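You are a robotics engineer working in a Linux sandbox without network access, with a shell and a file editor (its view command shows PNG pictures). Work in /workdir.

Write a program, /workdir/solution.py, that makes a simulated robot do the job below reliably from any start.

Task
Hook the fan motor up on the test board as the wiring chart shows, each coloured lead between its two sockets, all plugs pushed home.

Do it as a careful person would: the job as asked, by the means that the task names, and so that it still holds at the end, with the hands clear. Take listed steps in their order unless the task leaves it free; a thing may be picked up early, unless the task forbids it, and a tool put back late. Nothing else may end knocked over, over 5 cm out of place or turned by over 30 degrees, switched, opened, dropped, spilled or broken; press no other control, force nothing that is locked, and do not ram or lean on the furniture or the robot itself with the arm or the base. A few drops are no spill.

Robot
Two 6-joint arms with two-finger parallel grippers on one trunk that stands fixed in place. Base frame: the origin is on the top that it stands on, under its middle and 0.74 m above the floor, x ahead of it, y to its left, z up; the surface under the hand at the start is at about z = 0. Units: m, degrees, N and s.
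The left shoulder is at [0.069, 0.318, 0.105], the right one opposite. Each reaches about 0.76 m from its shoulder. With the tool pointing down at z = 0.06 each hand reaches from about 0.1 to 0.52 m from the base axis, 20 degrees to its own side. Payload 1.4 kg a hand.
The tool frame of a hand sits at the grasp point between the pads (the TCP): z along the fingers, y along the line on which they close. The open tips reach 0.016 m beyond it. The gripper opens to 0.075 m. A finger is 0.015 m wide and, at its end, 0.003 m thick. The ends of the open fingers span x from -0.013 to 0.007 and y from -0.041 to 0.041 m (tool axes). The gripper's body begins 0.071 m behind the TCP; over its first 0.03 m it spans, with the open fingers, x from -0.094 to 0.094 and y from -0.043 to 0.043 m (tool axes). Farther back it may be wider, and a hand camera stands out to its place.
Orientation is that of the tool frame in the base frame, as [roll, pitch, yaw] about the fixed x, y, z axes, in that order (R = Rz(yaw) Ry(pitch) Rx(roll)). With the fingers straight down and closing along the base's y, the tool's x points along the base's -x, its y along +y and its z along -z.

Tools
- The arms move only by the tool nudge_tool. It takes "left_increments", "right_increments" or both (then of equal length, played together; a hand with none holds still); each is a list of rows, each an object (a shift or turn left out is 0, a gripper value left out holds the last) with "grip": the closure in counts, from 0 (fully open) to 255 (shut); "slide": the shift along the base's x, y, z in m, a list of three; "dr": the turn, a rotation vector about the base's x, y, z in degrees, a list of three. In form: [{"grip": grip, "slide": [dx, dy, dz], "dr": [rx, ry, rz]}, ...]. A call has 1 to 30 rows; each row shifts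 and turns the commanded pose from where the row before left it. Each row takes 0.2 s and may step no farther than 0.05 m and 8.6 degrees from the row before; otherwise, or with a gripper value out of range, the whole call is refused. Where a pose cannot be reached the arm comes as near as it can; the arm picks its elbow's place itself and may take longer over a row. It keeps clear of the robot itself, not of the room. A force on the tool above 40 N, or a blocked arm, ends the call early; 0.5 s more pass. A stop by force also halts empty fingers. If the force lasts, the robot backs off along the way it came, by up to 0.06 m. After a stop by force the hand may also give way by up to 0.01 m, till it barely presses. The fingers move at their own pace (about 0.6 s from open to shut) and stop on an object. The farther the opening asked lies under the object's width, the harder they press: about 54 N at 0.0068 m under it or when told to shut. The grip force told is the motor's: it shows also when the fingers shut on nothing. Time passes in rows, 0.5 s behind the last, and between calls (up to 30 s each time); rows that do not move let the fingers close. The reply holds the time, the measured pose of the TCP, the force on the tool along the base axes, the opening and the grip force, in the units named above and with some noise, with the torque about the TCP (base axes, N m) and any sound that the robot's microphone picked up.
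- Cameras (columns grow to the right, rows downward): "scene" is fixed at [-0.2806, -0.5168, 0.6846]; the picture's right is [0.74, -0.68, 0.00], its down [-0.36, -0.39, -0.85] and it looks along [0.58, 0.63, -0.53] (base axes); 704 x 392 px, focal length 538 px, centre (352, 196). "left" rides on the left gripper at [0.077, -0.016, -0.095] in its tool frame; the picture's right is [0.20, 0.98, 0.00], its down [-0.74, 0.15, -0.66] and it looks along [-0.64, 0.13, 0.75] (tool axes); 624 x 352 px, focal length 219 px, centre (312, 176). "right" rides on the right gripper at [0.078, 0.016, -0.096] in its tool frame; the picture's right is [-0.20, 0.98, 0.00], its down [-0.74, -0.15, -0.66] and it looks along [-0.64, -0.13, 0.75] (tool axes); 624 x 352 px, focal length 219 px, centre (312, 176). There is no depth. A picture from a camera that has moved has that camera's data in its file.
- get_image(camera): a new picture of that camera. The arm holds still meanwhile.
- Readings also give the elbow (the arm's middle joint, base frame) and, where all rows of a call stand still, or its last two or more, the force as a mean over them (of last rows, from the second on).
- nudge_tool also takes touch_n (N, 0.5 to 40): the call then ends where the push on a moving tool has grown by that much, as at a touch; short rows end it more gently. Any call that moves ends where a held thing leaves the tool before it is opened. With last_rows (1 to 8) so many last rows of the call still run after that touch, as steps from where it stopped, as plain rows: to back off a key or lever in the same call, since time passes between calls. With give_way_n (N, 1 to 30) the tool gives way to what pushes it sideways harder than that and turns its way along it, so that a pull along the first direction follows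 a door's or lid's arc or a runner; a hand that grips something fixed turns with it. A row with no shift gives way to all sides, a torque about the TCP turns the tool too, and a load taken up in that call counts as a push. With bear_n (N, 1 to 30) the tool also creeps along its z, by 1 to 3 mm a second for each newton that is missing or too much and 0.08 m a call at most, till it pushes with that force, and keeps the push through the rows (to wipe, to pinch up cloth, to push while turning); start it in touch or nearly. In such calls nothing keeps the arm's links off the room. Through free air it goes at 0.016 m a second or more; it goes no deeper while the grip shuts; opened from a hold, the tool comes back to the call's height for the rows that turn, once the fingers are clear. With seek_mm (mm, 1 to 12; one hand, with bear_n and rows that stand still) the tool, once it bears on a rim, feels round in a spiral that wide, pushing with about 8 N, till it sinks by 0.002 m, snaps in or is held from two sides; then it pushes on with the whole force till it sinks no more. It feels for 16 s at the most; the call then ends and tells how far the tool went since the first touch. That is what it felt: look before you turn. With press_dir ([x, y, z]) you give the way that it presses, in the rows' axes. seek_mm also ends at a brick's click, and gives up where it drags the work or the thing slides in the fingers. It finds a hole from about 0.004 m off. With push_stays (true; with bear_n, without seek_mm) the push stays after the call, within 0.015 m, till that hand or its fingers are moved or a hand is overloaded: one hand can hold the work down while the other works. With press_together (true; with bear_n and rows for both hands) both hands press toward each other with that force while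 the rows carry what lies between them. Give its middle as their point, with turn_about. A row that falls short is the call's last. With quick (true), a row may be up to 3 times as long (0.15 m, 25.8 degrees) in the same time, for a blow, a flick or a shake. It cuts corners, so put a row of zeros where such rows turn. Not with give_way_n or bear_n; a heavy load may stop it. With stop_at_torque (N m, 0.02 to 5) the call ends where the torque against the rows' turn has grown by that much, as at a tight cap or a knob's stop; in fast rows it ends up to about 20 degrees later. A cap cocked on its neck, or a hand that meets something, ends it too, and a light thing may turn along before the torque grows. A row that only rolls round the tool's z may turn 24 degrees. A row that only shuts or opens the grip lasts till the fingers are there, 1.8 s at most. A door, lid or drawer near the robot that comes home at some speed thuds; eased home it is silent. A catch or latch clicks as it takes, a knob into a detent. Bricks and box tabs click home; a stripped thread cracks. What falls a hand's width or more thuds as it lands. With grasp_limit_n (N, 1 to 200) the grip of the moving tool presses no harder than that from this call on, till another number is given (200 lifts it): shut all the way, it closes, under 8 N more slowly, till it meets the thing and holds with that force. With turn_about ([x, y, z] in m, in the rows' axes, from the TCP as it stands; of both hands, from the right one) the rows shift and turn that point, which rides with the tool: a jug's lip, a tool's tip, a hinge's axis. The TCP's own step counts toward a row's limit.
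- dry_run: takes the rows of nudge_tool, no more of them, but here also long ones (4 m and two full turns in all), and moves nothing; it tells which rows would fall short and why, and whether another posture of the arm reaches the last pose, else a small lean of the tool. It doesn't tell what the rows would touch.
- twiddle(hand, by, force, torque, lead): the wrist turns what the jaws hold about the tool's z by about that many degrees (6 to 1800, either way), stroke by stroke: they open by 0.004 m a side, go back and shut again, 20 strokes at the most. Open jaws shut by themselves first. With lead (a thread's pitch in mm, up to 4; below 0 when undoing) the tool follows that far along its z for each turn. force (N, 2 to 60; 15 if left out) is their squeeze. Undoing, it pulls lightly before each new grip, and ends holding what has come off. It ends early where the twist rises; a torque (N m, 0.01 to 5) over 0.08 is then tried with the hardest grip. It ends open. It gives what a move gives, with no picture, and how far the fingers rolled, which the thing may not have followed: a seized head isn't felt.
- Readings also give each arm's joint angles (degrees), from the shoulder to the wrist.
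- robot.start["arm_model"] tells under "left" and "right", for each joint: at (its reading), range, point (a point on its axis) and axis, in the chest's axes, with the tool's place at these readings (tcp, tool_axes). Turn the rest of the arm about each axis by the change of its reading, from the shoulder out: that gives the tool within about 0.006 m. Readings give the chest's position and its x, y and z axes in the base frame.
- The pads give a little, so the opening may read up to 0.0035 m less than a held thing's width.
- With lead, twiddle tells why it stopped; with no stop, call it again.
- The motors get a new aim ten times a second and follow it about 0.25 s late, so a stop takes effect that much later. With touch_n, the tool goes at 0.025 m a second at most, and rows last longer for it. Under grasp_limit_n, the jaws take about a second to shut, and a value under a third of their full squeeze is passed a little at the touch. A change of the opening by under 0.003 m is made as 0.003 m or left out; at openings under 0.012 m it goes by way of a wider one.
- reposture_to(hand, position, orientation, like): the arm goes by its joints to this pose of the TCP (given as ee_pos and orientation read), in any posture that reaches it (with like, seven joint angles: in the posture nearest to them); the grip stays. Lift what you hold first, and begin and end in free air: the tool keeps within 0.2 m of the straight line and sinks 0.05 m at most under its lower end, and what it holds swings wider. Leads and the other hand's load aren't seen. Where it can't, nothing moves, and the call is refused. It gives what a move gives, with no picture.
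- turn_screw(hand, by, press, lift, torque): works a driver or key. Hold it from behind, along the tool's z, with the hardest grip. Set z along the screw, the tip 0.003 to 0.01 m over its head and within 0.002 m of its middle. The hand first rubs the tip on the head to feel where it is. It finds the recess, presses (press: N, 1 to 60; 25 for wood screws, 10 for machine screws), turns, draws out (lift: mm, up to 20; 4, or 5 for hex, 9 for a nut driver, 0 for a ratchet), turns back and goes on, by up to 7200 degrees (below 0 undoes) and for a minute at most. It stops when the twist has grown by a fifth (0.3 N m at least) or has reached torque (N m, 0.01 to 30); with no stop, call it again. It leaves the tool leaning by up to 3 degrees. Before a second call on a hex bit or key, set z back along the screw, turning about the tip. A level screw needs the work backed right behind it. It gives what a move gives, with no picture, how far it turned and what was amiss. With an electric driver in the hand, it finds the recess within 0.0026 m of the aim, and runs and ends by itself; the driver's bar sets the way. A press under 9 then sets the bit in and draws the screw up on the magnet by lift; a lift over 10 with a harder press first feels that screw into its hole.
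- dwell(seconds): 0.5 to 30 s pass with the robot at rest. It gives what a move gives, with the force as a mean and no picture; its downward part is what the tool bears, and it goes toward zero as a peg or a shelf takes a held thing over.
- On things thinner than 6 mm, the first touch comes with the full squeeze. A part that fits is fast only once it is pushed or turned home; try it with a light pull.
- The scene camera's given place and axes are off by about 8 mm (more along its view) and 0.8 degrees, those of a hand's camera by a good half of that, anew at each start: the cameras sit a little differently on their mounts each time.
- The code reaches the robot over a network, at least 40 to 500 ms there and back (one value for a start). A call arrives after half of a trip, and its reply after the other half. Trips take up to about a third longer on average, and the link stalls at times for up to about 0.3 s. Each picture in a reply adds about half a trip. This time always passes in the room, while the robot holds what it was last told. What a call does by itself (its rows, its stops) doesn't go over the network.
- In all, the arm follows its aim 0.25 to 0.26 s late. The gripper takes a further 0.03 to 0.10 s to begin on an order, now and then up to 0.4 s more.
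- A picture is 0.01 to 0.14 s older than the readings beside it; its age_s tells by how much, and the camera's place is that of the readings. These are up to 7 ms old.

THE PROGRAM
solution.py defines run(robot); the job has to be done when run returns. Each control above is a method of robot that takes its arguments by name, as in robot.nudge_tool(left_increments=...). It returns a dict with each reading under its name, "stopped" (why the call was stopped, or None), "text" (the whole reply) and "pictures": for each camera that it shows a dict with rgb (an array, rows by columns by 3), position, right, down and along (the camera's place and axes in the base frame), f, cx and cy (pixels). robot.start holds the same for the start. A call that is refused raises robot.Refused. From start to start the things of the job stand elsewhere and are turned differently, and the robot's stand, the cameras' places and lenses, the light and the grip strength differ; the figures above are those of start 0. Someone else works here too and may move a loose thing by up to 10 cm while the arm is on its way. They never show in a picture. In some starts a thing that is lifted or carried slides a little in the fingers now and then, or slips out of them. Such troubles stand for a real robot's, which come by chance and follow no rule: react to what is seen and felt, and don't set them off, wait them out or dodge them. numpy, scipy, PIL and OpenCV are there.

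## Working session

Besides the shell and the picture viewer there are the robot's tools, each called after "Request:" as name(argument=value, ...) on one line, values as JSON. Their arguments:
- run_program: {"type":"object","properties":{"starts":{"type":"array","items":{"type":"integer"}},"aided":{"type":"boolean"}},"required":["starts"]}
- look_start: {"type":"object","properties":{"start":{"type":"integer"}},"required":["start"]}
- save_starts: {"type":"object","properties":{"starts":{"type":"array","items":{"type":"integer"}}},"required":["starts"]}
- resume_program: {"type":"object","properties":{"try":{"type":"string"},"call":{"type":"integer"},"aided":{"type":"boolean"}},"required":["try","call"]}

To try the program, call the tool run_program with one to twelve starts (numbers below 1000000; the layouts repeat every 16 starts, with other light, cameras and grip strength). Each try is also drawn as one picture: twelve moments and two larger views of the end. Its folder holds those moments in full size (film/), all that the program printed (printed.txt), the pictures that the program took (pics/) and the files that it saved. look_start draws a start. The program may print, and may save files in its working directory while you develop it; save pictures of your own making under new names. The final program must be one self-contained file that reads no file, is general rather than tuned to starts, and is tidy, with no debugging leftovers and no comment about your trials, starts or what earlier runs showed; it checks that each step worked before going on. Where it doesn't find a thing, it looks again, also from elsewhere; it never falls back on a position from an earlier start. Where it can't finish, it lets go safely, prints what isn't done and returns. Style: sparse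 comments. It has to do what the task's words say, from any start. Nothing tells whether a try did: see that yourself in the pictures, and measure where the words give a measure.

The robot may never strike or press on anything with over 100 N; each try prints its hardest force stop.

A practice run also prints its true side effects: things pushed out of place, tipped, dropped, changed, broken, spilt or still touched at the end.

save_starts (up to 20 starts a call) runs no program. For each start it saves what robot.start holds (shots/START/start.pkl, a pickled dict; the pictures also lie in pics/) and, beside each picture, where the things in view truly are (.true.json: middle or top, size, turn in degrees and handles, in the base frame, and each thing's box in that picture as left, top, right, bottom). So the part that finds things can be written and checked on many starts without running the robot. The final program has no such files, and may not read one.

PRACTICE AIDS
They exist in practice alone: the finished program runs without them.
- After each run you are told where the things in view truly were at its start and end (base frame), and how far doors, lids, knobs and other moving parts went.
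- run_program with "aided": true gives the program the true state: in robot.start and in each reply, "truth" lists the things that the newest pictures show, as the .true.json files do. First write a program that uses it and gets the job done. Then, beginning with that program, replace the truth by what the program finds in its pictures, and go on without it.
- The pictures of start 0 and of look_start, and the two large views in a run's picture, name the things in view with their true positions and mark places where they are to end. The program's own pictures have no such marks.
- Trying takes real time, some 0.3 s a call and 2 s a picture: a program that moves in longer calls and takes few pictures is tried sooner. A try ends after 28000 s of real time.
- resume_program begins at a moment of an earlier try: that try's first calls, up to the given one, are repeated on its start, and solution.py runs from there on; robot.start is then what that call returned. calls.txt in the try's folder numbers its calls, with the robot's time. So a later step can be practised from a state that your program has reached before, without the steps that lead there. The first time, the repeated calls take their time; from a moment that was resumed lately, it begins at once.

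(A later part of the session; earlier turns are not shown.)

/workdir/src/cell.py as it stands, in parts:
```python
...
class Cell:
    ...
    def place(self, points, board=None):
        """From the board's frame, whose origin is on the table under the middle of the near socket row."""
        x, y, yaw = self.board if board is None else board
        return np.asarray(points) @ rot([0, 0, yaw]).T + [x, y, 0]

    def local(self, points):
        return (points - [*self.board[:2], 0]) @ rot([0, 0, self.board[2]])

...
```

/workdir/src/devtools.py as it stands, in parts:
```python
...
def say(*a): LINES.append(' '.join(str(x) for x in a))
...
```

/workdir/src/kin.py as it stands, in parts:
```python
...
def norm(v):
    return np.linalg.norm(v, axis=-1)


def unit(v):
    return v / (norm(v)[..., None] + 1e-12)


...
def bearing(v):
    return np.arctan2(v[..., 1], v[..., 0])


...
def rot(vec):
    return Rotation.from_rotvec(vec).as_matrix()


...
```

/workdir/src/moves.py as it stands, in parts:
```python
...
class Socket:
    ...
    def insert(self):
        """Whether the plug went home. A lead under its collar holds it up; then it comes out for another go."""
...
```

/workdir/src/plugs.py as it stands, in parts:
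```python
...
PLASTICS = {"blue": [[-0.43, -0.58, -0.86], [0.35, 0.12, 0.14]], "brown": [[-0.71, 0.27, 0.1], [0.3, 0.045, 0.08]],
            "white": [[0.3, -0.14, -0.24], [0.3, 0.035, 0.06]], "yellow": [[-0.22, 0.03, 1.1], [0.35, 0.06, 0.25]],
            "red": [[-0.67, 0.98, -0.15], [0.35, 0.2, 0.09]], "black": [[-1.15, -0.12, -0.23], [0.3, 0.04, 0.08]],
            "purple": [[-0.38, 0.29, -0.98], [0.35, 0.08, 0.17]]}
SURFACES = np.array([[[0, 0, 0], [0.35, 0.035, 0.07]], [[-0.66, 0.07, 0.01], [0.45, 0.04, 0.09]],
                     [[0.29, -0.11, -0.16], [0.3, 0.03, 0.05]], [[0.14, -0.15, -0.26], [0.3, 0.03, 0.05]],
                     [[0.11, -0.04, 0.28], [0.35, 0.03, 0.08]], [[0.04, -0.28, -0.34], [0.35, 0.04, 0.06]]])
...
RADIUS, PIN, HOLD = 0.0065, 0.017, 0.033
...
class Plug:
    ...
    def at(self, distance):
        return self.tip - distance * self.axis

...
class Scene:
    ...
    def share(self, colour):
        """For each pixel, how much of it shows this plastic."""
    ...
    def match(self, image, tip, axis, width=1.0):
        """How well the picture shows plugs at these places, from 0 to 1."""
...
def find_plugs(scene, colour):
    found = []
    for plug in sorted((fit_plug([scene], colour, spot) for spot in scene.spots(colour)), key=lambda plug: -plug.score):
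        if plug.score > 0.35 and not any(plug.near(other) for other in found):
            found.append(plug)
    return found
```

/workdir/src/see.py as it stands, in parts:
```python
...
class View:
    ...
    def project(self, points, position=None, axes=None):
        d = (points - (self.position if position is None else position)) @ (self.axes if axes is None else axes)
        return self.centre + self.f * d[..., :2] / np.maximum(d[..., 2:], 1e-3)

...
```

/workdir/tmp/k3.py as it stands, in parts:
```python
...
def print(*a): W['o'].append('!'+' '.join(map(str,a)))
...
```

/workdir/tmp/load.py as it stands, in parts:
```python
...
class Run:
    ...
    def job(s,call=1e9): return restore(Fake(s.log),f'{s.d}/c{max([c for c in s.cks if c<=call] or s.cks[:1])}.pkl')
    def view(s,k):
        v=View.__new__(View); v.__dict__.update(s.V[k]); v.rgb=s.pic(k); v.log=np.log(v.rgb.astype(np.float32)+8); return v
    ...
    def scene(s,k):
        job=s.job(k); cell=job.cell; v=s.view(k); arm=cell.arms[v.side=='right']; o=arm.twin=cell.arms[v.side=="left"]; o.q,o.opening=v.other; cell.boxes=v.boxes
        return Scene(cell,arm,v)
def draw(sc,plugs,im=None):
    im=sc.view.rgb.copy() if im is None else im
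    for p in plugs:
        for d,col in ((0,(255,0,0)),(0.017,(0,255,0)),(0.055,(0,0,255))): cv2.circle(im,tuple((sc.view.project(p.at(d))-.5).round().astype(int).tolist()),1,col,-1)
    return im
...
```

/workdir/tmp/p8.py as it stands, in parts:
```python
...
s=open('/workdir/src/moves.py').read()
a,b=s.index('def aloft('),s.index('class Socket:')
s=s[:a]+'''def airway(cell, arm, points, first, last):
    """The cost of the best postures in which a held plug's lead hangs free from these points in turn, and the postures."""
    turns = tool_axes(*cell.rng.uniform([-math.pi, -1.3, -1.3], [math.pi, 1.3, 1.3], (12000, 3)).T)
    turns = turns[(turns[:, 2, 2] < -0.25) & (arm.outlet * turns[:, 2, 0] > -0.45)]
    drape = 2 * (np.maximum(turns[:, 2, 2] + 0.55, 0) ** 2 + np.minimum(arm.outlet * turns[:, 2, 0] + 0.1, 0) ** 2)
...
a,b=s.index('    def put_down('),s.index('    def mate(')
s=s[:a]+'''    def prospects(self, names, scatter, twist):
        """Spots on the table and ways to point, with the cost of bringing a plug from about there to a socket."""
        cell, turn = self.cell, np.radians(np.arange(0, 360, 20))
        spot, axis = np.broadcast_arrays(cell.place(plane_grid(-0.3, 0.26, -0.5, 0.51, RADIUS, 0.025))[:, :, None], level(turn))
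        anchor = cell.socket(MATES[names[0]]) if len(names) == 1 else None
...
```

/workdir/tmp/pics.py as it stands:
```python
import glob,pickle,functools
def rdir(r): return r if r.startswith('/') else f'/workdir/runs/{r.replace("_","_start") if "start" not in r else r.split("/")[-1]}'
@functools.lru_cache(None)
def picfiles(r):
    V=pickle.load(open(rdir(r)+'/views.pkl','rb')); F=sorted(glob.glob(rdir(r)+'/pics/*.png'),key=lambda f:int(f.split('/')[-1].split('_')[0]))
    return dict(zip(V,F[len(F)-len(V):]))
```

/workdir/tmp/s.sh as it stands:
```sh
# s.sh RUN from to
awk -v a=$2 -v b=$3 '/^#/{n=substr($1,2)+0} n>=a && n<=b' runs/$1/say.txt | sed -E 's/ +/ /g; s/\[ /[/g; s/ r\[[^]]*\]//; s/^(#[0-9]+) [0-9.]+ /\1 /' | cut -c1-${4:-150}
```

View /workdir/tmp/a.png

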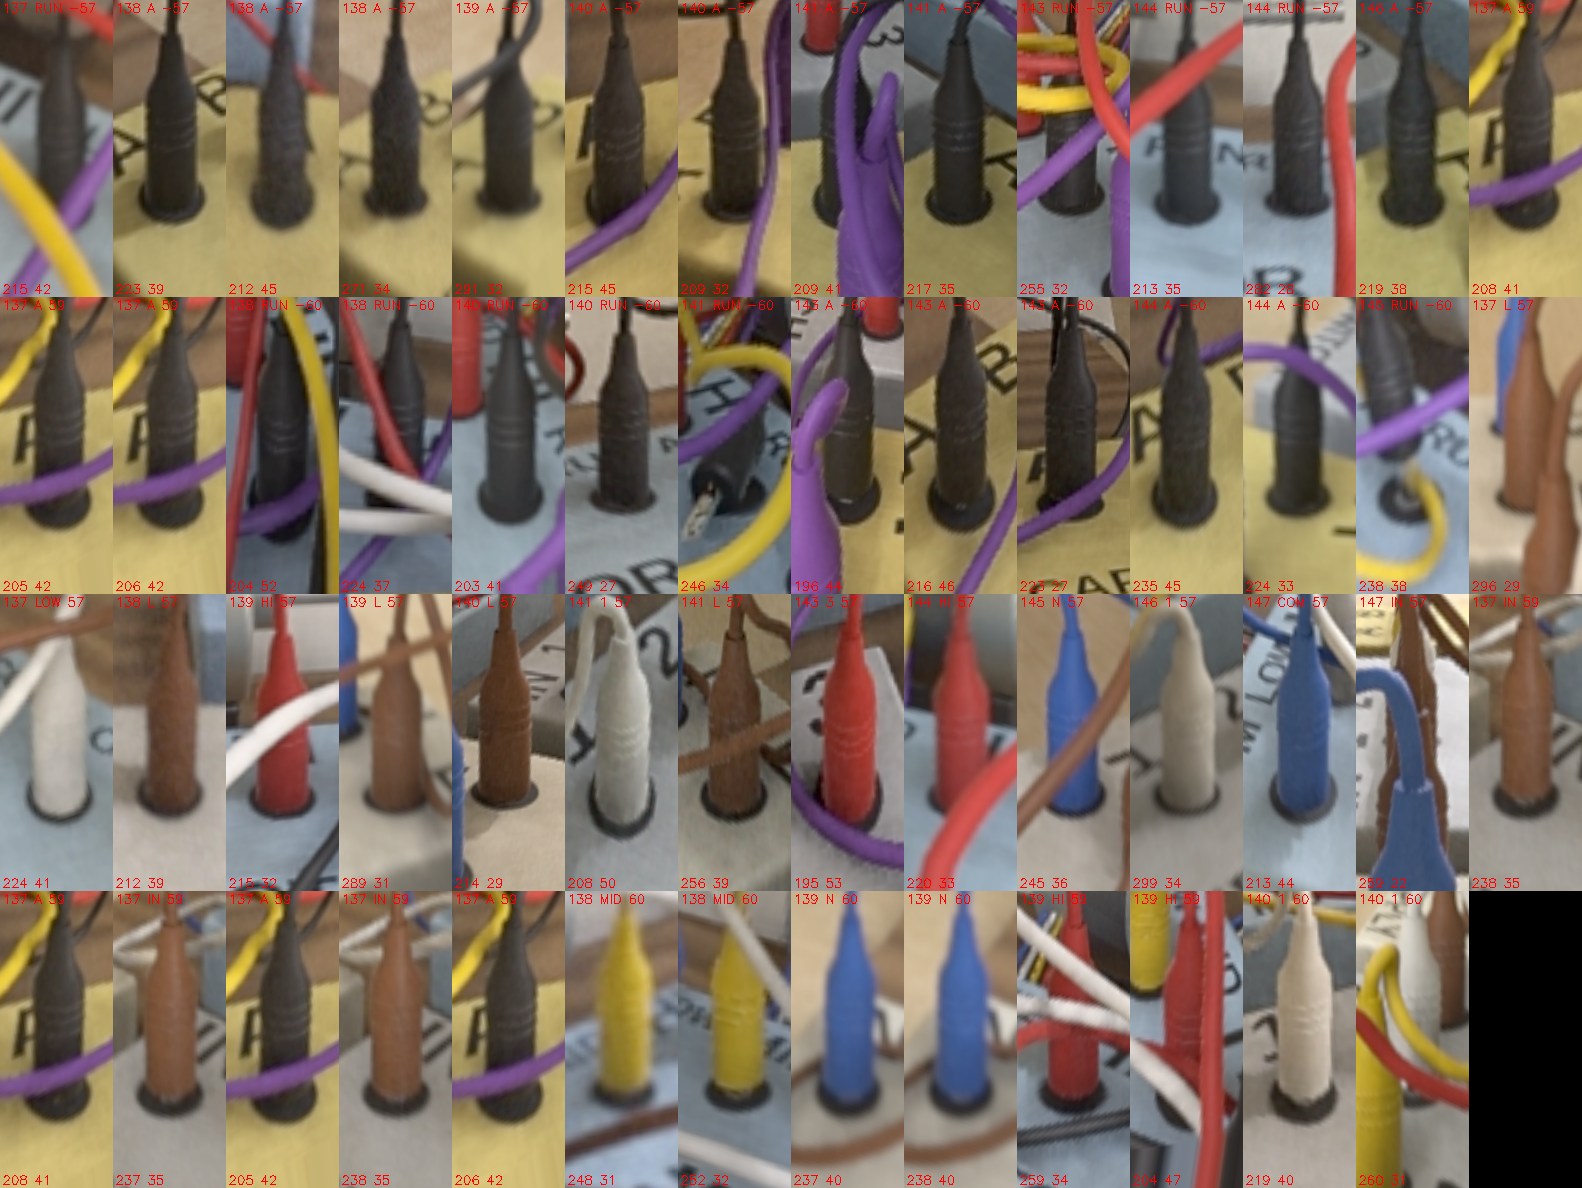

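```bash
cd /workdir && cat > tmp/g4.py <<'E'
import sys; sys.path.insert(0,'/workdir/tmp'); from g3 import *; import math,collections
cv2.setNumThreads(1)
WIRING = {"blue": ("N", "COM"), "brown": ("L", "IN"), "white": ("1", "LOW"), "yellow": ("2", "MID"),"red": ("3", "HI"), "black": ("A", "RUN"), "purple": ("B", "AUX")}
COL={n:c for c in WIRING for n in WIRING[c]}
blur=lambda im,s:cv2.GaussianBlur(im,(0,0),s); norm=lambda v:np.linalg.norm(v,axis=-1); unit=lambda v:v/(norm(v)[...,None]+1e-9)
DA=np.arange(-10,11); DZ=np.arange(-14,15); DP=np.arange(-22,32)
def grad(o):
    im=blur(o['im'].astype(np.float32),1.5); g=np.stack(np.gradient(im,axis=(1,0)),-1)
    size=np.sqrt((g**2).sum((2,3))); return im,g,g/(cv2.dilate(size,np.ones((9,9)))+.5)[...,None,None]
def pick(g,pts,dz):
    t=np.gradient(pts,axis=0); n=unit(t[:,::-1]*[1,-1]); pts=np.r_[pts,pts*[-1,1]]; n=np.r_[n,n*[-1,1]]
    i=np.round(pts*4).astype(int)+[56,96]
    return np.einsum('pzack,pk->pzac',g[np.clip(i[:,1,None,None]+dz[:,None],0,len(g)-1),i[:,0,None,None]+DA],n)
def arc(r,te,top,z=0): t=np.linspace(.06,top,12); return np.c_[r*np.sin(t),z-r*te*np.cos(t)]
def shoulder(o,prof):
    z=np.arange(17,37,.8); r=np.interp(z,*prof); r=np.convolve(np.pad(r,1,'edge'),[.25,.5,.25],'valid'); te=(o['d']*math.sin(o['e'])-z/1000)/(o['d']*math.cos(o['e'])); s=np.clip(-np.gradient(r,z)*te,0,.95)
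    return np.c_[r*np.sqrt(1-s*s),z+r*s*te]
def peak(S,dz): i,j=np.unravel_index(S.argmax(),S.shape); return S[i,j],dz[i]/4,DA[j]/4
if __name__=='__main__':
    prof=([21,25,30,38.5],[6.5,6.0,4.1,2.8]); acc=collections.defaultdict(list); out=[]
    for o in P:
        im,g,gn=grad(o); te=math.tan(o['e'])
        o['disc']=peak((np.maximum(pick(gn,arc(8.4,te,1.6),DZ).sum(-1)/1.732,0)**3).mean(0),DZ)
        o['sh']=peak((norm(pick(gn,shoulder(o,prof),DP))**3).mean(0),DP)
        if abs(o['z'])==57 and o['disc'][0]>.55 and o['sh'][0]>.4:
            key=(o['kind'],int(np.degrees(o['e'])//8)); acc[key].append(np.roll(np.sqrt((gn**2).sum((2,3)))**3,(-int(o['disc'][1]*4),-int(o['disc'][2]*4)),(0,1)))
    T=[]
    for k in sorted(acc):
        if len(acc[k])>8: T.append(cv2.resize(255*np.mean(acc[k],0)[::-1],None,fx=2.5,fy=2.5)); print(k,len(acc[k]))
    cv2.imwrite('/workdir/tmp/a.png',np.hstack(T)*1.3)
    for kind in('opened','review'):
        G=[o for o in P if o['kind']==kind and o['disc'][0]>.5 and o['sh'][0]>.35]; print(kind,len(G),'of',sum(o['kind']==kind for o in P),'disc shift',np.percentile([o['disc'][1:] for o in G],[2,16,50,84,98],axis=0).T)
        for z in (57,-57,58,59,60): print(z,sum(o['z']==z for o in G),np.percentile([o['sh'][1]-o['disc'][1] for o in G if o['z']==z] or [0],[2,16,50,84,98]).round(1))
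E
OMP_NUM_THREADS=1 python3 tmp/g4.py
```

```text
('opened', 3) 26
('opened', 4) 44
('opened', 5) 25
('review', 3) 95
('review', 4) 188
('review', 5) 131
('review', 6) 49
opened 158 of 255 disc shift [[-2.    -1.    -0.25   0.5    1.25 ]
 [-1.25  -0.75  -0.25   0.5    1.215]]
57 95 [-3.5  0.2  1.   1.8  2.8]
-57 31 [-0.9  0.2  0.8  1.8  2.2]
58 2 [2.5 2.6 2.8 2.9 3. ]
59 11 [2.  2.4 3.5 4.  4.6]
60 8 [3.4 4.3 4.5 5.  5.2]
review 620 of 1014 disc shift [[-1.75 -1.   -0.25  0.5   1.  ]
 [-1.25 -0.5   0.    0.5   1.25]]
57 434 [-1.8  0.2  1.5  2.5  3.8]
-57 129 [-3.7 -0.2  1.   2.   5. ]
58 21 [1.8 2.  3.  3.4 4.2]
59 10 [1.1 1.6 3.1 4.9 6. ]
60 6 [3.3 3.4 5.  5.6 6. ][ WARN:0@6.801] global loadsave.cpp:1063 imwrite_ Unsupported depth image for selected encoder is fallbacked to CV_8U.
```

View /workdir/tmp/a.png

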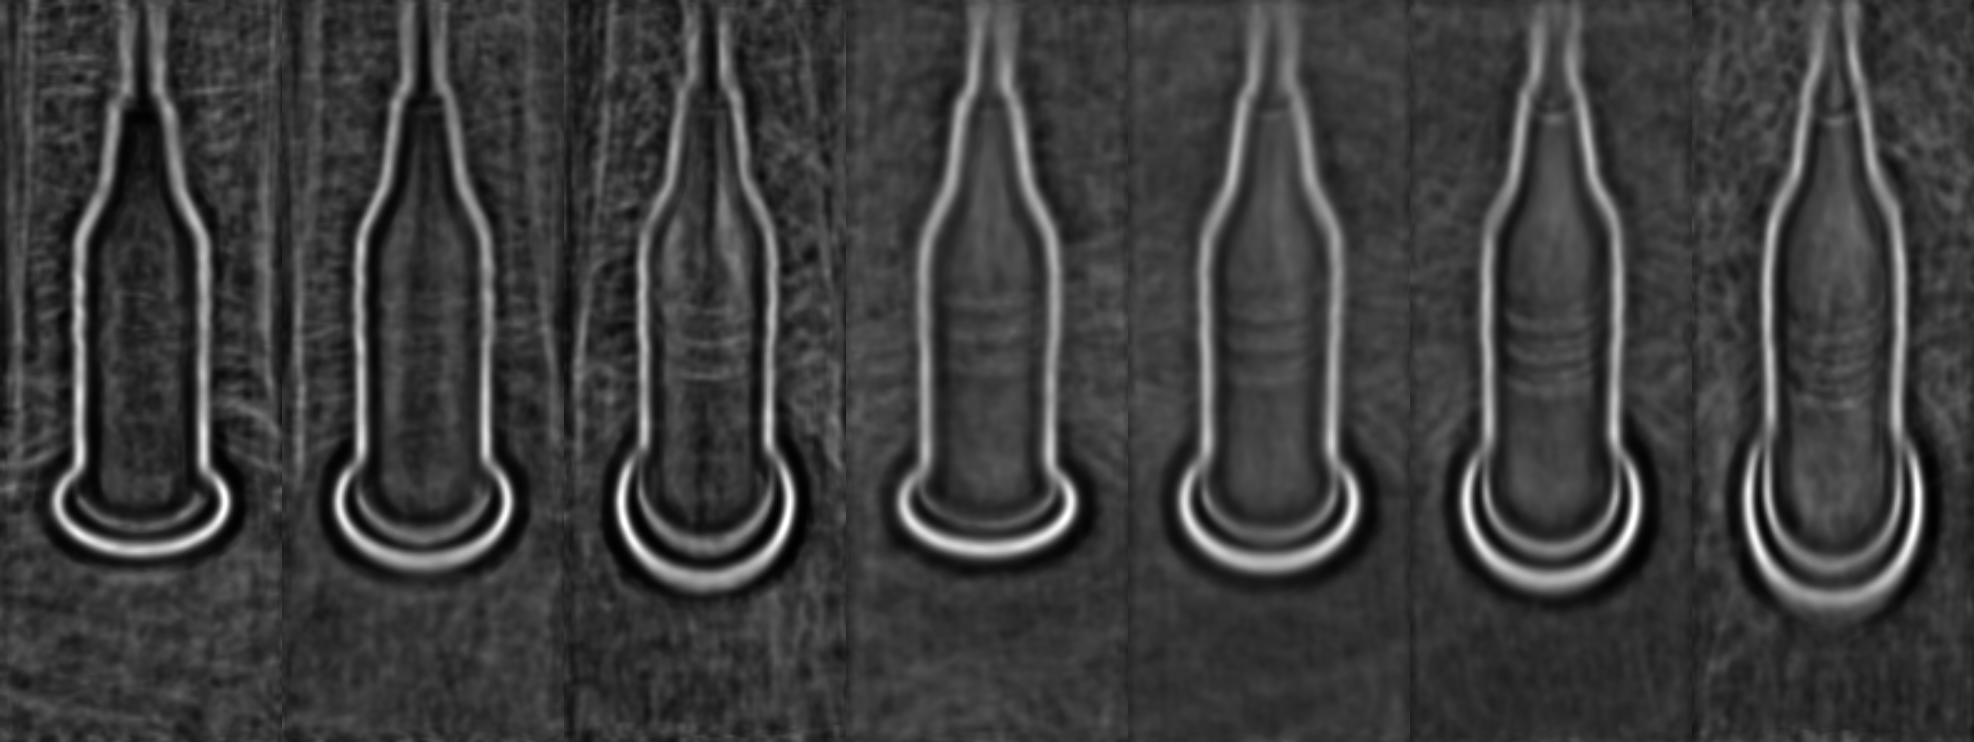

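```bash
cd /workdir && cat > tmp/g5.py <<'E'
import sys; sys.path.insert(0,'/workdir/tmp'); from g4 import *
def shoulder(o):
    z=np.arange(22,36,.6); r=np.interp(z,[25.5,31.2,39.5],[6.3,3.7,2.6]); r=np.convolve(np.pad(r,1,'edge'),[.25,.5,.25],'valid'); te=(o['d']*math.sin(o['e'])-z/1000)/(o['d']*math.cos(o['e'])); s=np.clip(-np.gradient(r,z)*te,0,.95)
    return np.c_[r*np.sqrt(1-s*s),z+r*s*te]
def shoulder2(o):
    te=(o['d']*math.sin(o['e'])-.028)/(o['d']*math.cos(o['e'])); zz=np.arange(0,39.5,.1); r=np.interp(zz,[25.5,31.2,39.5],[6.3,3.7,2.6])
    z=np.arange(23,37,.7); return np.c_[np.sqrt(np.maximum(r**2-((z[:,None]-zz)/max(te,.1))**2,0)).max(1),z]
out=[]
for o in P:
    im,g,gn=grad(o); te=math.tan(o['e']); r={k:o[k] for k in o if k not in('im','hid')}
    r['D']=(np.maximum(pick(gn,arc(8.4,te,1.4),DZ).sum(-1)/1.732,0)**3).mean(0)
    r['S']=(norm(pick(gn,shoulder2(o),DP))**3).mean(0)
    own=np.median(im[100:190,40:72].reshape(-1,3),0); dark=np.percentile(im[60:110,20:92].mean(2),3)*np.exp(np.linalg.solve(np.array([[1/3,1,0],[1/3,-1,1],[1/3,0,-1]]).T,[0,o['light'][1]-.12,o['light'][2]-.23]))
    w=own-dark; chroma=w-(w@unit(dark))*unit(dark); w=unit(w if COL[o['name']] in('white','black') else chroma)
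    gp=np.einsum('zack,c->zak',g,w)[:,:,None]; gp=gp/(cv2.dilate(norm(gp[:,:,0]),np.ones((9,9)))+.3)[...,None,None]
    r['F']=(np.maximum(-pick(gp,arc(6.3,te,1.2,.7),DP)[...,0],0)**3).mean(0)
    r['own']=own
    out.append(r)
pickle.dump(out,open('/workdir/keep/maps.pkl','wb'))
for o in out: o['disc']=peak(o['D'],DZ); o['sh']=peak(o['S'],DP); o['ft']=peak(o['F'],DP)
for key in('sh','ft'):
  for kind in('opened','review'):
    G=[o for o in out if o['kind']==kind and o['disc'][0]>.5 and o[key][0]>.4 and (key=='sh' or COL[o['name']]!='black')]; print(key,kind,len(G),'of',sum(o['kind']==kind for o in P))
    for z in (57,-57,58,59,60): print('  ',z,sum(o['z']==z for o in G),np.percentile([o[key][1]-o['disc'][1] for o in G if o['z']==z] or [0],[2,16,50,84,98]).round(1))
    print({c:np.percentile([o[key][1]-o['disc'][1] for o in G if abs(o['z'])==57 and COL[o['name']]==c] or [0],[16,50,84]).round(1).tolist() for c in WIRING})
E
OMP_NUM_THREADS=1 python3 tmp/g5.py
```

```text
sh opened 150 of 255
   57 87 [-2.6  0.   0.5  1.2  2.1]
   -57 31 [-1.2 -0.3  0.2  1.   1.5]
   58 1 [2.2 2.2 2.2 2.2 2.2]
   59 13 [1.6 1.8 2.  3.  3.4]
   60 7 [3.1 3.7 3.8 4.3 4.5]
{'blue': [0.0, 0.8, 1.2], 'brown': [0.2, 0.5, 1.3], 'white': [-0.2, 0.0, 0.4], 'yellow': [-0.3, 0.8, 1.8], 'red': [-0.0, 0.8, 1.8], 'black': [-0.4, 0.5, 0.9], 'purple': [0.0, 0.2, 1.1]}
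sh review 578 of 1014
   57 405 [-2.5 -0.2  0.8  1.8  2.5]
   -57 121 [-2.2 -0.5  0.2  1.2  2.4]
   58 19 [1.2 1.5 2.2 2.8 3.5]
   59 10 [0.5 0.6 1.1 2.4 2.9]
   60 6 [2.8 2.8 4.5 4.6 5.2]
{'blue': [0.0, 0.8, 1.7], 'brown': [-0.6, 0.2, 1.2], 'white': [0.8, 1.5, 2.0], 'yellow': [0.2, 1.0, 1.9], 'red': [-0.5, 0.8, 1.2], 'black': [-0.9, -0.1, 0.2], 'purple': [-0.2, 0.5, 1.3]}
ft opened 120 of 255
   57 89 [-0.5  0.   0.5  0.8  1.5]
   -57 10 [-2.2 -1.8  0.2  0.8  0.8]
   58 3 [1.8 1.8 1.8 2.1 2.2]
   59 11 [1.6 1.9 2.8 3.  3.2]
   60 5 [3.3 3.6 3.8 4.1 4.2]
{'blue': [-0.0, 0.2, 0.3], 'brown': [0.4, 0.5, 1.2], 'white': [0.0, 0.2, 0.6], 'yellow': [0.2, 0.5, 0.8], 'red': [0.2, 0.4, 0.5], 'black': [0.0, 0.0, 0.0], 'purple': [-1.8, 0.2, 0.8]}
ft review 534 of 1014
   57 407 [-1.2 -0.2  0.2  0.8  1.2]
   -57 85 [-3.2 -2.  -0.5  0.5  0.8]
   58 20 [1.  1.  1.5 1.8 2.2]
   59 8 [1.5 1.5 2.1 3.2 3.2]
   60 7 [2.5 2.7 3.5 3.5 3.7]
{'blue': [0.0, 0.5, 0.8], 'brown': [-0.9, 0.5, 1.0], 'white': [0.0, 0.2, 0.5], 'yellow': [-0.2, 0.2, 0.8], 'red': [-0.5, 0.0, 0.6], 'black': [0.0, 0.0, 0.0], 'purple': [-2.0, -0.5, 0.5]}
```

```bash
cd /workdir; cat > tmp/g5.py <<'E'
import sys; sys.path.insert(0,'/workdir/tmp'); from g4 import *
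DP=np.arange(-22,56)
def shoulder2(o,z):
    te=(o['d']*math.sin(o['e'])-.028)/(o['d']*math.cos(o['e'])); zz=np.arange(0,39.5,.1); r=np.interp(zz,[25.5,31.2,39.5],[6.3,3.7,2.6])
    return np.c_[np.sqrt(np.maximum(r**2-((z[:,None]-zz)/max(te,.1))**2,0)).max(1),z]
def edges(im,floor):
    g=np.stack(np.gradient(im,axis=(1,0)),-1); return g/(cv2.dilate(np.sqrt((g**2).sum((2,3))),np.ones((9,9)))+floor)[...,None,None]
out=[]
for o in P:
    te=math.tan(o['e']); r={k:o[k] for k in o if k not in('im','hid')}
    gain=np.exp(np.linalg.solve(np.array([[1/3,1,0],[1/3,-1,1],[1/3,0,-1]]).T,[0,o['light'][1]-.12,o['light'][2]-.23]))
    im=blur((o['im'].astype(np.float32)+8)/gain,1.5); gn=edges(im,.5)
    r['D']=(np.maximum(pick(gn,arc(8.4,te,1.4),DZ).sum(-1)/1.732,0)**3).mean(0)
    r['S']=(norm(pick(gn,shoulder2(o,np.arange(25,35,.7)),DP))**3).mean(0)
    own=np.median(im[100:190,40:72].reshape(-1,3),0)
    m=im.mean(2) if COL[o['name']] in('white','black') else np.maximum(im@unit(own-own.mean()),0)
    r['F']=(np.maximum(-pick(edges(m[...,None],.3),arc(6.3,te,1.2,.7),DP)[...,0],0)**3).mean(0)
    tone=np.log(o['im'][100:190,40:72].astype(np.float32)+8)@np.array([[1/3,1,0],[1/3,-1,1],[1/3,0,-1]])-o['light']; r['tone']=tone[::4,::4]
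    out.append(r)
pickle.dump(out,open('/workdir/keep/maps.pkl','wb'))
E
OMP_NUM_THREADS=1 python3 tmp/g5.py
cat > tmp/g6.py <<'E'
exec(open('/workdir/tmp/load.py').read()); import collections
COL={n:c for c in WIRING for n in WIRING[c]}
M=pickle.load(open('/workdir/keep/maps.pkl','rb')); DA=np.arange(-10,11); DZ=np.arange(-14,15); H=np.arange(-6,41)
kinds={**PLASTICS,**{k:SURFACES[k] for k in (0,1,4,5)}}
for i,o in enumerate(M):
    odds={k:(1+np.square((o['tone']-m)/s).sum(-1)/5)**-4/s.prod() for k,(m,s) in zip(kinds,np.array(list(kinds.values())))}
    o['pres']=(odds[COL[o['name']]]/sum(odds.values())).mean(); o['i']=i
    S=cv2.dilate(o['S'],np.ones((1,3))); black=COL[o['name']]=='black'
    B=S if black else .7*o['F']+.3*S
    J=o['D']-.03*((DZ[:,None]/4)**2+(DA/4)**2)+B[H[:,None]+DZ+22]
    h,z,a=np.unravel_index(J.argmax(),J.shape); o['h']=H[h]/4; o['d_']=o['D'][z,a]; o['b_']=B[H[h]+DZ[z]+22,a]
    o['w']=np.clip((o['d_']-.3)/.3,0,1)*np.clip((o['b_']-.25)/.3,0,1)*np.clip(o['pres']/.3,0,1)*min(1,(.001/o['px'])**2)
if __name__=='__main__':
  for lo,hi in((.05,.2),(.2,.4),(.4,.6),(.6,.8),(.8,1.1)):
    G=[o['h'] for o in M if abs(o['z'])==57 and lo<=o['w']<hi]; print(lo,len(G),np.percentile(G,[0,2,16,50,84,98,100]).round(1))
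  print({c:np.percentile([o['h'] for o in M if abs(o['z'])==57 and COL[o['name']]==c and o['w']>.4],[16,50,84]).round(1).tolist() for c in WIRING})
  print('pres',{c:np.percentile([o['pres'] for o in M if abs(o['z'])==57 and COL[o['name']]==c and o['d_']>.5],[5,25,50]).round(2).tolist() for c in WIRING})
  for z in(57,-57,58,59,60,-60):
    G=[o for o in M if o['kind']=='opened' and o['z']==z]; g=sorted(o['h'] for o in G if o['w']>.3); print('opened',z,len(G),len(g),np.array(g[-12:] if abs(z)==57 else g))
  Rv=collections.defaultdict(list)
  for o in M:
    if o['kind']=='review': Rv[o['run'],o['j'],o['name'],o['z']].append(o)
  T=collections.defaultdict(list)
  for k,L in Rv.items():
    hs=np.arange(-1.5,10,.1); v=sum(o['w']*np.exp(-((hs-o['h'])/1.2)**2) for o in L); T[k[3]].append((round(hs[v.argmax()],1).item(),round(v.max(),1).item(),k[0][4:],k[2]))
  for z in(57,-57,58,59,60,-60): print(z,len(T[z]),sorted(T[z])[-8:] if abs(z)==57 else sorted(T[z]))
  print('weak',sorted(T[57]+T[-57],key=lambda t:t[1])[:20],np.percentile([t[1] for t in T[57]+T[-57]],[10,25,50]))
E
OMP_NUM_THREADS=1 python3 tmp/g6.py
```

```text
0.05 105 [-1.5 -1.5 -0.2  0.5  1.   4.2  6.8]
0.2 111 [-1.2 -1.2 -0.1  0.5  1.   1.5  3.5]
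0.4 169 [-1.5 -1.2 -0.2  0.2  0.8  1.2  3.2]
0.6 160 [-1.5 -1.  -0.2  0.2  0.8  1.5  3.2]
0.8 305 [-1.2 -0.8 -0.2  0.2  0.5  1.2  3.2]
{'blue': [0.0, 0.4, 0.8], 'brown': [0.0, 0.5, 1.0], 'white': [0.0, 0.2, 0.5], 'yellow': [0.0, 0.2, 0.8], 'red': [-0.5, 0.0, 0.5], 'black': [-0.8, 0.0, 0.5], 'purple': [-0.5, 0.2, 0.5]}
pres {'blue': [0.62, 1.0, 1.0], 'brown': [0.75, 0.93, 0.97], 'white': [0.17, 0.61, 0.87], 'yellow': [0.9, 1.0, 1.0], 'red': [0.63, 1.0, 1.0], 'black': [0.26, 0.58, 0.83], 'purple': [0.71, 0.99, 1.0]}
opened 57 148 106 [1.   1.   1.   1.   1.   1.25 1.25 1.25 1.25 1.25 1.5  1.75]
opened -57 41 35 [0.5  0.5  0.5  0.5  0.75 0.75 0.75 0.75 0.75 1.   1.   1.  ]
opened 58 4 3 [1.75 2.   2.25]
opened 59 26 13 [1.5  1.75 2.   2.   2.25 2.25 2.5  2.5  2.75 2.75 3.   3.25 3.25]
opened 60 13 6 [3.   3.   3.75 3.75 4.   4.25]
opened -60 22 13 [0.75 1.   1.25 1.75 1.75 2.   2.75 3.   3.   3.   3.5  4.   4.  ]
57 205 [(1.2, 0.0, '147', 'HI'), (1.2, 0.2, '141', 'LOW'), (1.2, 0.5, '137', '2'), (1.4, 0.6, '148', 'COM'), (1.4, 2.5, '144', 'L'), (1.5, 1.4, '141', 'IN'), (1.6, 1.3, '140', 'IN'), (1.6, 1.6, '140', '2')]
-57 68 [(0.5, 1.5, '148', 'AUX'), (0.5, 1.9, '144', 'AUX'), (0.6, 2.1, '143', 'A'), (0.7, 0.1, '143', 'RUN'), (0.7, 1.0, '141', 'A'), (3.2, 0.7, '145', 'B'), (3.2, 1.3, '145', 'B'), (3.5, 0.3, '146', 'RUN')]
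58 6 [(1.4, 1.1, '139', 'MID'), (1.4, 3.1, '137', 'L'), (1.5, 1.3, '144', 'N'), (1.6, 4.1, '137', '3'), (1.7, 3.3, '144', 'N'), (1.8, 3.3, '143', '2')]
59 5 [(-1.5, 0.0, '146', 'MID'), (1.7, 3.7, '146', '1'), (1.8, 2.8, '137', 'A'), (2.2, 0.7, '139', 'HI'), (3.2, 1.5, '137', 'IN')]
60 4 [(-1.5, 0.0, '143', 'COM'), (2.6, 1.8, '139', 'N'), (3.5, 2.0, '138', 'MID'), (3.8, 1.4, '140', '1')]
-60 18 [(-1.5, 0.0, '141', 'RUN'), (-1.5, 0.0, '145', 'A'), (-1.5, 0.0, '145', 'HI'), (-1.5, 0.0, '145', 'HI'), (-1.5, 0.0, '145', 'RUN'), (-1.5, 0.0, '147', 'COM'), (-1.5, 0.0, '147', 'MID'), (-1.5, 0.0, '148', 'HI'), (-0.1, 1.5, '144', 'A'), (0.2, 1.1, '148', 'B'), (0.6, 1.5, '139', 'B'), (1.0, 1.5, '140', 'RUN'), (2.3, 1.7, '147', 'A'), (2.6, 2.3, '146', 'A'), (3.4, 1.3, '143', 'A'), (3.6, 0.5, '138', 'RUN'), (6.5, 0.6, '145', 'RUN'), (8.5, 0.1, '145', 'A')]
weak [(-1.5, 0.0, '137', 'COM'), (-1.5, 0.0, '137', 'N'), (-1.5, 0.0, '139', 'COM'), (-1.5, 0.0, '139', 'LOW'), (-1.5, 0.0, '140', 'COM'), (-1.5, 0.0, '141', 'COM'), (-1.5, 0.0, '141', 'LOW'), (-1.5, 0.0, '146', 'MID'), (-1.5, 0.0, '147', 'LOW'), (1.2, 0.0, '147', 'HI'), (-1.5, 0.0, '147', 'HI'), (0.2, 0.0, '137', 'RUN'), (-1.5, 0.0, '143', 'RUN'), (-1.5, 0.0, '147', 'AUX'), (0.7, 0.1, '139', 'COM'), (0.5, 0.1, '140', 'LOW'), (1.0, 0.1, '141', 'L'), (0.0, 0.1, '141', 'COM'), (0.5, 0.1, '143', 'LOW'), (1.0, 0.1, '143', 'MID')] [0.2 0.7 1.3]
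```

```bash
cd /workdir && cat > tmp/f6.py <<'E'
import sys,re; exec(open('/workdir/tmp/load.py').read())
A=[]
for d in sorted(glob.glob(f'/workdir/runs/{sys.argv[1]}_start*')):
    r=Run(sys.argv[1]+'_'+d.split('start')[-1]); cell=r.job().cell; S=open(r.d+'/say.txt').read().split('\n')
    for i,l in enumerate(S):
        m=re.match(r'\s+lay\[\s*(-?\d+)\s+(-?\d+)\](-?\d+)/([\d.]+)',l)
        if not m: continue
        x,y,yaw,c=map(float,m.groups()); got=None; head=None
        for l2 in S[i+1:]:
            if l2.startswith('====='):
                if head: break
                head=l2
            g=re.match(r'\s+plan \[\s*(-?\d+)\s+(-?\d+)\s+(-?\d+)\] yaw (-?\d+).*-> (.*)',l2)
            if g: got=g
        if head and head.count(',')==0:
            if not got: print(r.r,head,m[0],'not found'); continue
            e=np.array([int(got[1])-x,int(got[2])-y,0])@rot([0,0,np.radians(yaw)]); dy=(int(got[4])-yaw+180)%360-180; c2=float(got[5].split()[2]) if 'cost' in got[5] else 99
            A.append([e[0],e[1],dy,c,c2])
            if c2>3.5 or c>4.5 or norm(e)>70: print(r.r,head[6:22],m[0].strip(),'err',e[:2].round(),dy,got[5][:42])
print(len(A),np.percentile(A,[5,16,50,84,95],axis=0).T.round(1))
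E
python3 tmp/f6.py 030
```

```text
030_137 yellow ['MID'] c lay[   0 -275]-120/5.9 err [-15. -35.] 33.0 left cost 5.92 phi -93 open 0.035 to None
030_137 white ['LOW'] cp lay[-50 275]140/6.1 err [10.  5.] -16.0 left cost 2.45 phi 75 open 0.035 to LOW
030_138 black ['RUN'] cp lay[-175 -175]160/5.5 err [15.  3.] 9.0 right cost 2.12 phi 57 open 0.035 to RUN
030_138 red ['HI'] cpu 3 lay[-150 -125]-120/5.3 err [17.  3.] -31.0 left cost 2.71 phi 75 open 0.035 to HI
030_138 white ['LOW'] cp lay[-150   50]160/5.3 err [6. 6.] -31.0 left cost 2.25 phi 75 open 0.035 to LOW
030_139 black ['RUN'] cp lay[-150 -150]-140/5.1 err [ 6. 15.] -32.0 left cost 2.79 phi 75 open 0.035 to RUN
030_139 red ['HI'] cpu 2 lay[-150 -150]-140/5.0 err [20. 37.] -1.0 left cost 3.60 phi 75 open 0.027 to HI
030_139 yellow ['MID'] c lay[-150  100]140/4.8 err [ 60. -12.] 24.0 left cost 1.18 phi 57 open 0.035 to MID
030_139 white ['LOW'] cp lay[-175 -150]-160/5.2 err [  3. -13.] -12.0 left cost 1.53 phi 63 open 0.035 to LOW
030_139 ===== FREE blue     lay[ 75 375]100/2.7 not found
030_140 black ['RUN'] cp lay[ -50 -325]-140/4.3 err [31. 11.] 31.0 left cost 4.12 phi -69 open 0.035 to None
030_140 black ['RUN'] cp lay[-125 -300]-160/3.7 err [ 10. -20.] -139.0 left cost 7.09 phi 99 open 0.035 to None
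030_140 black ['RUN'] cp lay[ -25 -325]-140/4.5 err [-14.  13.] -29.0 left cost 4.52 phi 63 open 0.027 to RUN
030_140 red ['HI'] cpu 5 lay[-100 -275]-140/4.6 err [16. -7.] -1.0 left cost 1.78 phi 63 open 0.035 to HI
030_140 ===== FREE yellow     lay[-175 -125]-140/5.4 not found
030_140 yellow ['MID'] c lay[-175 -125]-140/4.6 err [-4.  7.] -23.0 left cost 2.75 phi 75 open 0.035 to MID
030_140 yellow ['MID'] c lay[-125 -125]-120/6.2 err [ 6. 16.] 10.0 left cost 3.97 phi 75 open 0.021 to MID
030_140 white ['LOW'] cp lay[-125  250]140/5.1 err [ 10. -10.] -13.0 left cost 1.83 phi 63 open 0.035 to LOW
030_141 purple ['AUX'] c lay[   0 -350]-120/4.6 err [ 18. -24.] 20.0 left cost 2.87 phi -51 open 0.035 to AUX
030_141 red ['HI'] cpu 6 lay[ -50 -300]-140/5.2 err [-6.  5.] 17.0 left cost 2.46 phi 75 open 0.035 to HI
030_141 yellow ['MID'] c lay[-175 -125]-140/5.4 err [23.  2.] -13.0 left cost 1.01 phi 57 open 0.035 to MID
030_141 white ['LOW'] cp lay[-75 275]140/5.3 err [ 7. 21.] -28.0 left cost 2.62 phi 75 open 0.035 to LOW
030_141 brown ['L'] cpu  lay[  0 300]120/3.1 err [17. 16.] -33.0 left cost 3.92 phi -63 open 0.035 to L
030_142 white ['LOW'] cp lay[-150  -50]-140/4.9 err [22.  5.] -26.0 right cost 2.27 phi 75 open 0.035 to LOW
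030_142 yellow ['MID'] c lay[-150  200]140/5.4 err [-44.  12.] -7.0 left cost 4.32 phi 99 open 0.035 to None
030_142 red ['HI'] cpu 8 lay[-150  -75]180/5.4 err [16. 13.] 15.0 right cost 2.72 phi 75 open 0.035 to HI
030_143 ===== FREE yellow     lay[-200 -125]-140/5.6 not found
030_143 yellow ['MID'] c lay[-175 -125]-140/5.3 err [ 8. -5.] -39.0 left cost 1.77 phi 63 open 0.035 to MID
030_143 white ['LOW'] cp lay[-100  250]140/5.0 err [5. 6.] -21.0 left cost 2.70 phi 75 open 0.035 to LOW
030_144 red ['HI'] cpu 5 lay[   0 -300]-120/4.6 err [-19.   4.] -5.0 left cost 2.60 phi 75 open 0.035 to HI
030_144 yellow ['MID'] c lay[-150 -125]-140/5.9 err [ 9. 14.] 8.0 left cost 2.63 phi 75 open 0.035 to MID
030_144 white ['LOW'] cp lay[-100  250]140/5.1 err [ 6. 26.] -17.0 left cost 3.06 phi 75 open 0.035 to LOW
030_145 black ['RUN'] cp lay[-100 -300]-160/3.4 err [-40. -28.] -166.0 right cost 4.59 phi -69 open 0.027 to None
030_145 red ['HI'] cpu 8 lay[-100 -275]-140/5.8 err [-53.  42.] 41.0 left cost 9.22 phi -87 open 0.021 to None
030_145 red ['HI'] cpu 9 lay[  50 -250]-100/7.9 err [-25. -59.] 59.0 right cost 6.75 phi -87 open 0.027 to None
030_145 red ['HI'] cpu 1 lay[  50 -250]-100/7.9 err [-28. -18.] 102.0 left cost 4.53 phi 75 open 0.027 to HI
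030_145 ===== yellow ['MID'] cpu 130     lay[-75 -50]-100/9.6 not found
030_145 yellow ['MID'] c lay[ 100 -275]-80/7.2 err [-59.  37.] 32.0 right cost 4.66 phi 87 open 0.035 to None
030_145 white ['LOW'] cp lay[-25 275]120/6.0 err [16. -8.] -33.0 left cost 4.06 phi -69 open 0.035 to None
030_145 brown ['L'] cpu  lay[ 25 300]120/3.2 err [40. 15.] -31.0 left cost 3.61 phi -63 open 0.035 to L
030_146 red ['HI'] cpu 3 lay[ -50 -300]-120/4.4 err [-33.  12.] -3.0 left cost 3.57 phi 75 open 0.035 to HI
030_146 yellow ['MID'] c lay[   0 -275]-120/5.8 err [ -7. -25.] 68.0 left cost 2.63 phi -45 open 0.035 to MID
030_146 white ['LOW'] cp lay[-100  250]140/5.1 err [-8. 13.] -23.0 left cost 4.03 phi 81 open 0.035 to LOW
030_147 white ['LOW'] cp lay[-175   75]140/5.3 err [6. 0.] 60.0 right cost 1.80 phi 63 open 0.035 to LOW
030_147 yellow ['MID'] c lay[-175   75]140/5.3 err [ 7. -4.] 42.0 right cost 1.87 phi 63 open 0.035 to MID
030_148 blue ['COM'] cpu lay[-100  275]-160/3.3 err [-13.  25.] -50.0 right cost 5.93 phi 81 open 0.035 to COM
030_148 white ['LOW'] cp lay[-150  -50]-140/5.0 err [15.  8.] -44.0 right cost 2.18 phi 75 open 0.035 to LOW
030_148 yellow ['MID'] c lay[-150  -25]140/5.6 err [ 30. -17.] 32.0 right cost 3.68 phi 69 open 0.035 to MID
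030_148 red ['HI'] cpu 4 lay[-150  -75]180/5.4 err [ 8. 13.] -27.0 right cost 2.38 phi 75 open 0.035 to HI
89 [[-50.7 -26.4   6.4  20.3  29.9]
 [-30.5 -16.6   3.   18.1  31. ]
 [-36.6 -25.8  -4.   31.9  55.8]
 [  1.9   2.5   3.8   5.4   6.1]
 [  0.6   0.9   2.2   3.9   5.4]]
```

```bash
cd /workdir; cat > tmp/f7.py <<'E'
import sys; exec(open('/workdir/tmp/load.py').read())
T=[]
for a in sys.argv[2:]:
    run,k,x,y=a.split(','); r=Run(run); k=max(c for c in r.V if c<=int(k)); sc=r.scene(k); cell=sc.cell
    F=find_plugs(sc,sys.argv[1]); P=cell.place([int(x)/1000,int(y)/1000,.007]); u,w=sc.view.project(P).round().astype(int)+100
    print(a,k,[(np.round(cell.local(p.at(HOLD))*1000).astype(int).tolist(),round(np.degrees(bearing(p.axis))),round(p.score,2)) for p in F][:3])
    ims=[(255*(draw(sc,F)/255)**.7).astype(np.uint8),np.dstack([sc.share(sys.argv[1])*255]*3).astype(np.uint8)]
    T.append(np.vstack([cv2.resize(np.pad(im,((100,100),(100,100),(0,0)))[w-60:w+60,u-60:u+60],None,fx=2.2,fy=2.2,interpolation=cv2.INTER_CUBIC) for im in ims]))
cv2.imwrite('/workdir/tmp/a.png',np.hstack(T)[...,::-1])
E
python3 tmp/f7.py black 030_145,161,-73,-261 030_145,165,-73,-261 030_145,169,-73,-261 030_145,181,-140,-322 030_140,231,-125,-290; sh tmp/s.sh 030_start140 146 160 140 | grep -v travel
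```

```text
030_145,161,-73,-261 161 [([-73, -261, 7], -144, 0.66), ([-1, -82, 38], 9, 0.52)]
030_145,165,-73,-261 165 [([-71, -258, 7], 36, 0.63)]
030_145,169,-73,-261 169 [([-72, -260, 7], 34, 0.74)]
030_145,181,-140,-322 181 [([-20, -81, 38], 180, 0.79), ([-140, -322, 6], -87, 0.57), ([-5, -17, 53], -85, 0.51)]
030_140,231,-125,-290 231 [([-210, -79, 6], -102, 0.56)]
#146 l let_go/release/release n1 p[-198 -96 18] e[-0.4 1.3 -1.9] F[-0.5 1.8 1.2] op 0.0118 
#147 l let_go/release/release n0 p[-198 -96 18] e[-0.4 1.3 -1.9] F[0.6 2. 0.4] op 0.0257 
#148 l put_down/let_go n3 p[-180 -94 68] e[2. -2.7 0.7] F[-3. 0.1 -2.9] op 0.0257 
===== black ['RUN'] cpu 24
#151 look l search/look
 known black ['[-240 -114 7] yaw 157 pitch -1 s0.44']
#154 look l search/look
 known black ['[-241 -114 7] yaw 156 pitch -0 s0.45']
#157 look l search/look
 known black ['[-8 90 35] yaw 4 pitch 1 s0.57', '[5 54 53] yaw -169 pitch 0 s0.49', '[-4 126 53] yaw -77 pitch -1 s0.40', '[-193 74 7] yaw 5
#159 look l search/look
 known black ['[-236 -114 7] yaw -8 pitch -0 s0.47', '[-8 90 35] yaw 4 pitch 1 s0.57', '[5 54 53] yaw -169 pitch 0 s0.49', '[-4 126 53] yaw 
SETBACK fetch no loose black plug in sight
PRINT no loose black plug in sight
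===== FREE black
 FACE -112 outlet 1 mate at 173
```

View /workdir/tmp/a.png

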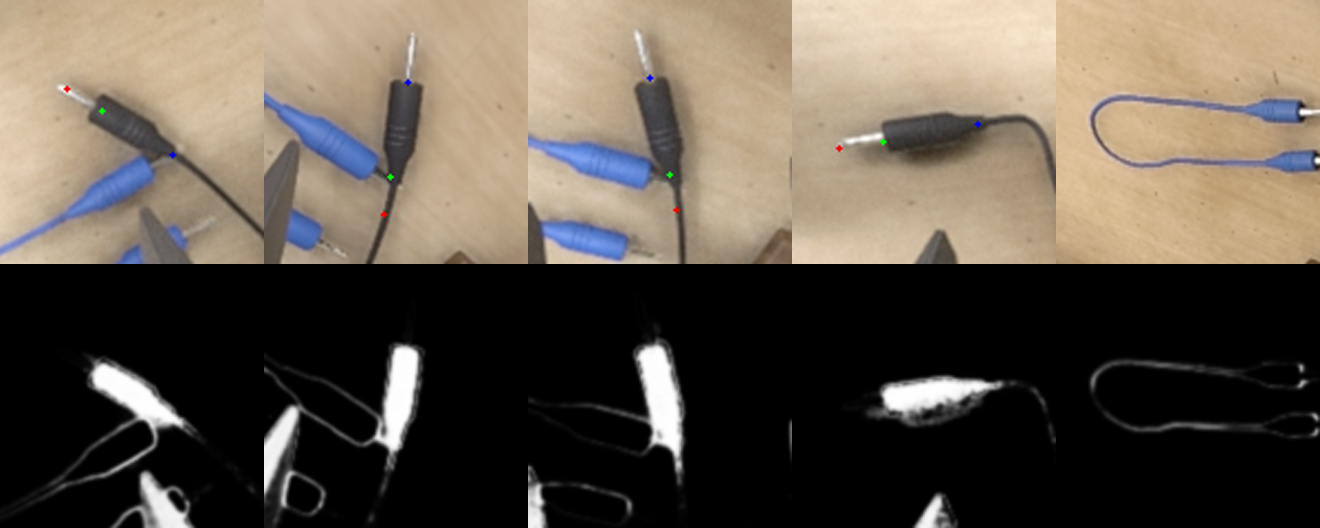

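```bash
cd /workdir && python3 tmp/f7.py black 030_140,151,-220,-104 030_140,154,-220,-104 030_140,159,-220,-104 030_140,231,-210,-79 $(grep -A3 -n "look l fetch/look" runs/030_start140/say.txt | grep -o "#2[01][0-9] look" | tr -d '#' | cut -d' ' -f1 | head -2 | sed 's/\(.*\)/030_140,\1,-135,-285/')
```

```text
030_140,151,-220,-104 151 [([-241, -114, 7], 156, 0.44)]
030_140,154,-220,-104 154 [([-241, -113, 7], 156, 0.44)]
030_140,159,-220,-104 159 [([-236, -114, 7], -8, 0.46)]
030_140,231,-210,-79 231 [([-210, -79, 6], -102, 0.56)]
030_140,211,-135,-285 211 [([-138, -288, 6], -131, 0.49), ([-287, -274, 7], -153, 0.42), ([-297, -281, 7], 37, 0.42)]
030_140,215,-135,-285 215 [([-140, -285, 6], -120, 0.61), ([-311, -159, 6], -26, 0.39)]
```

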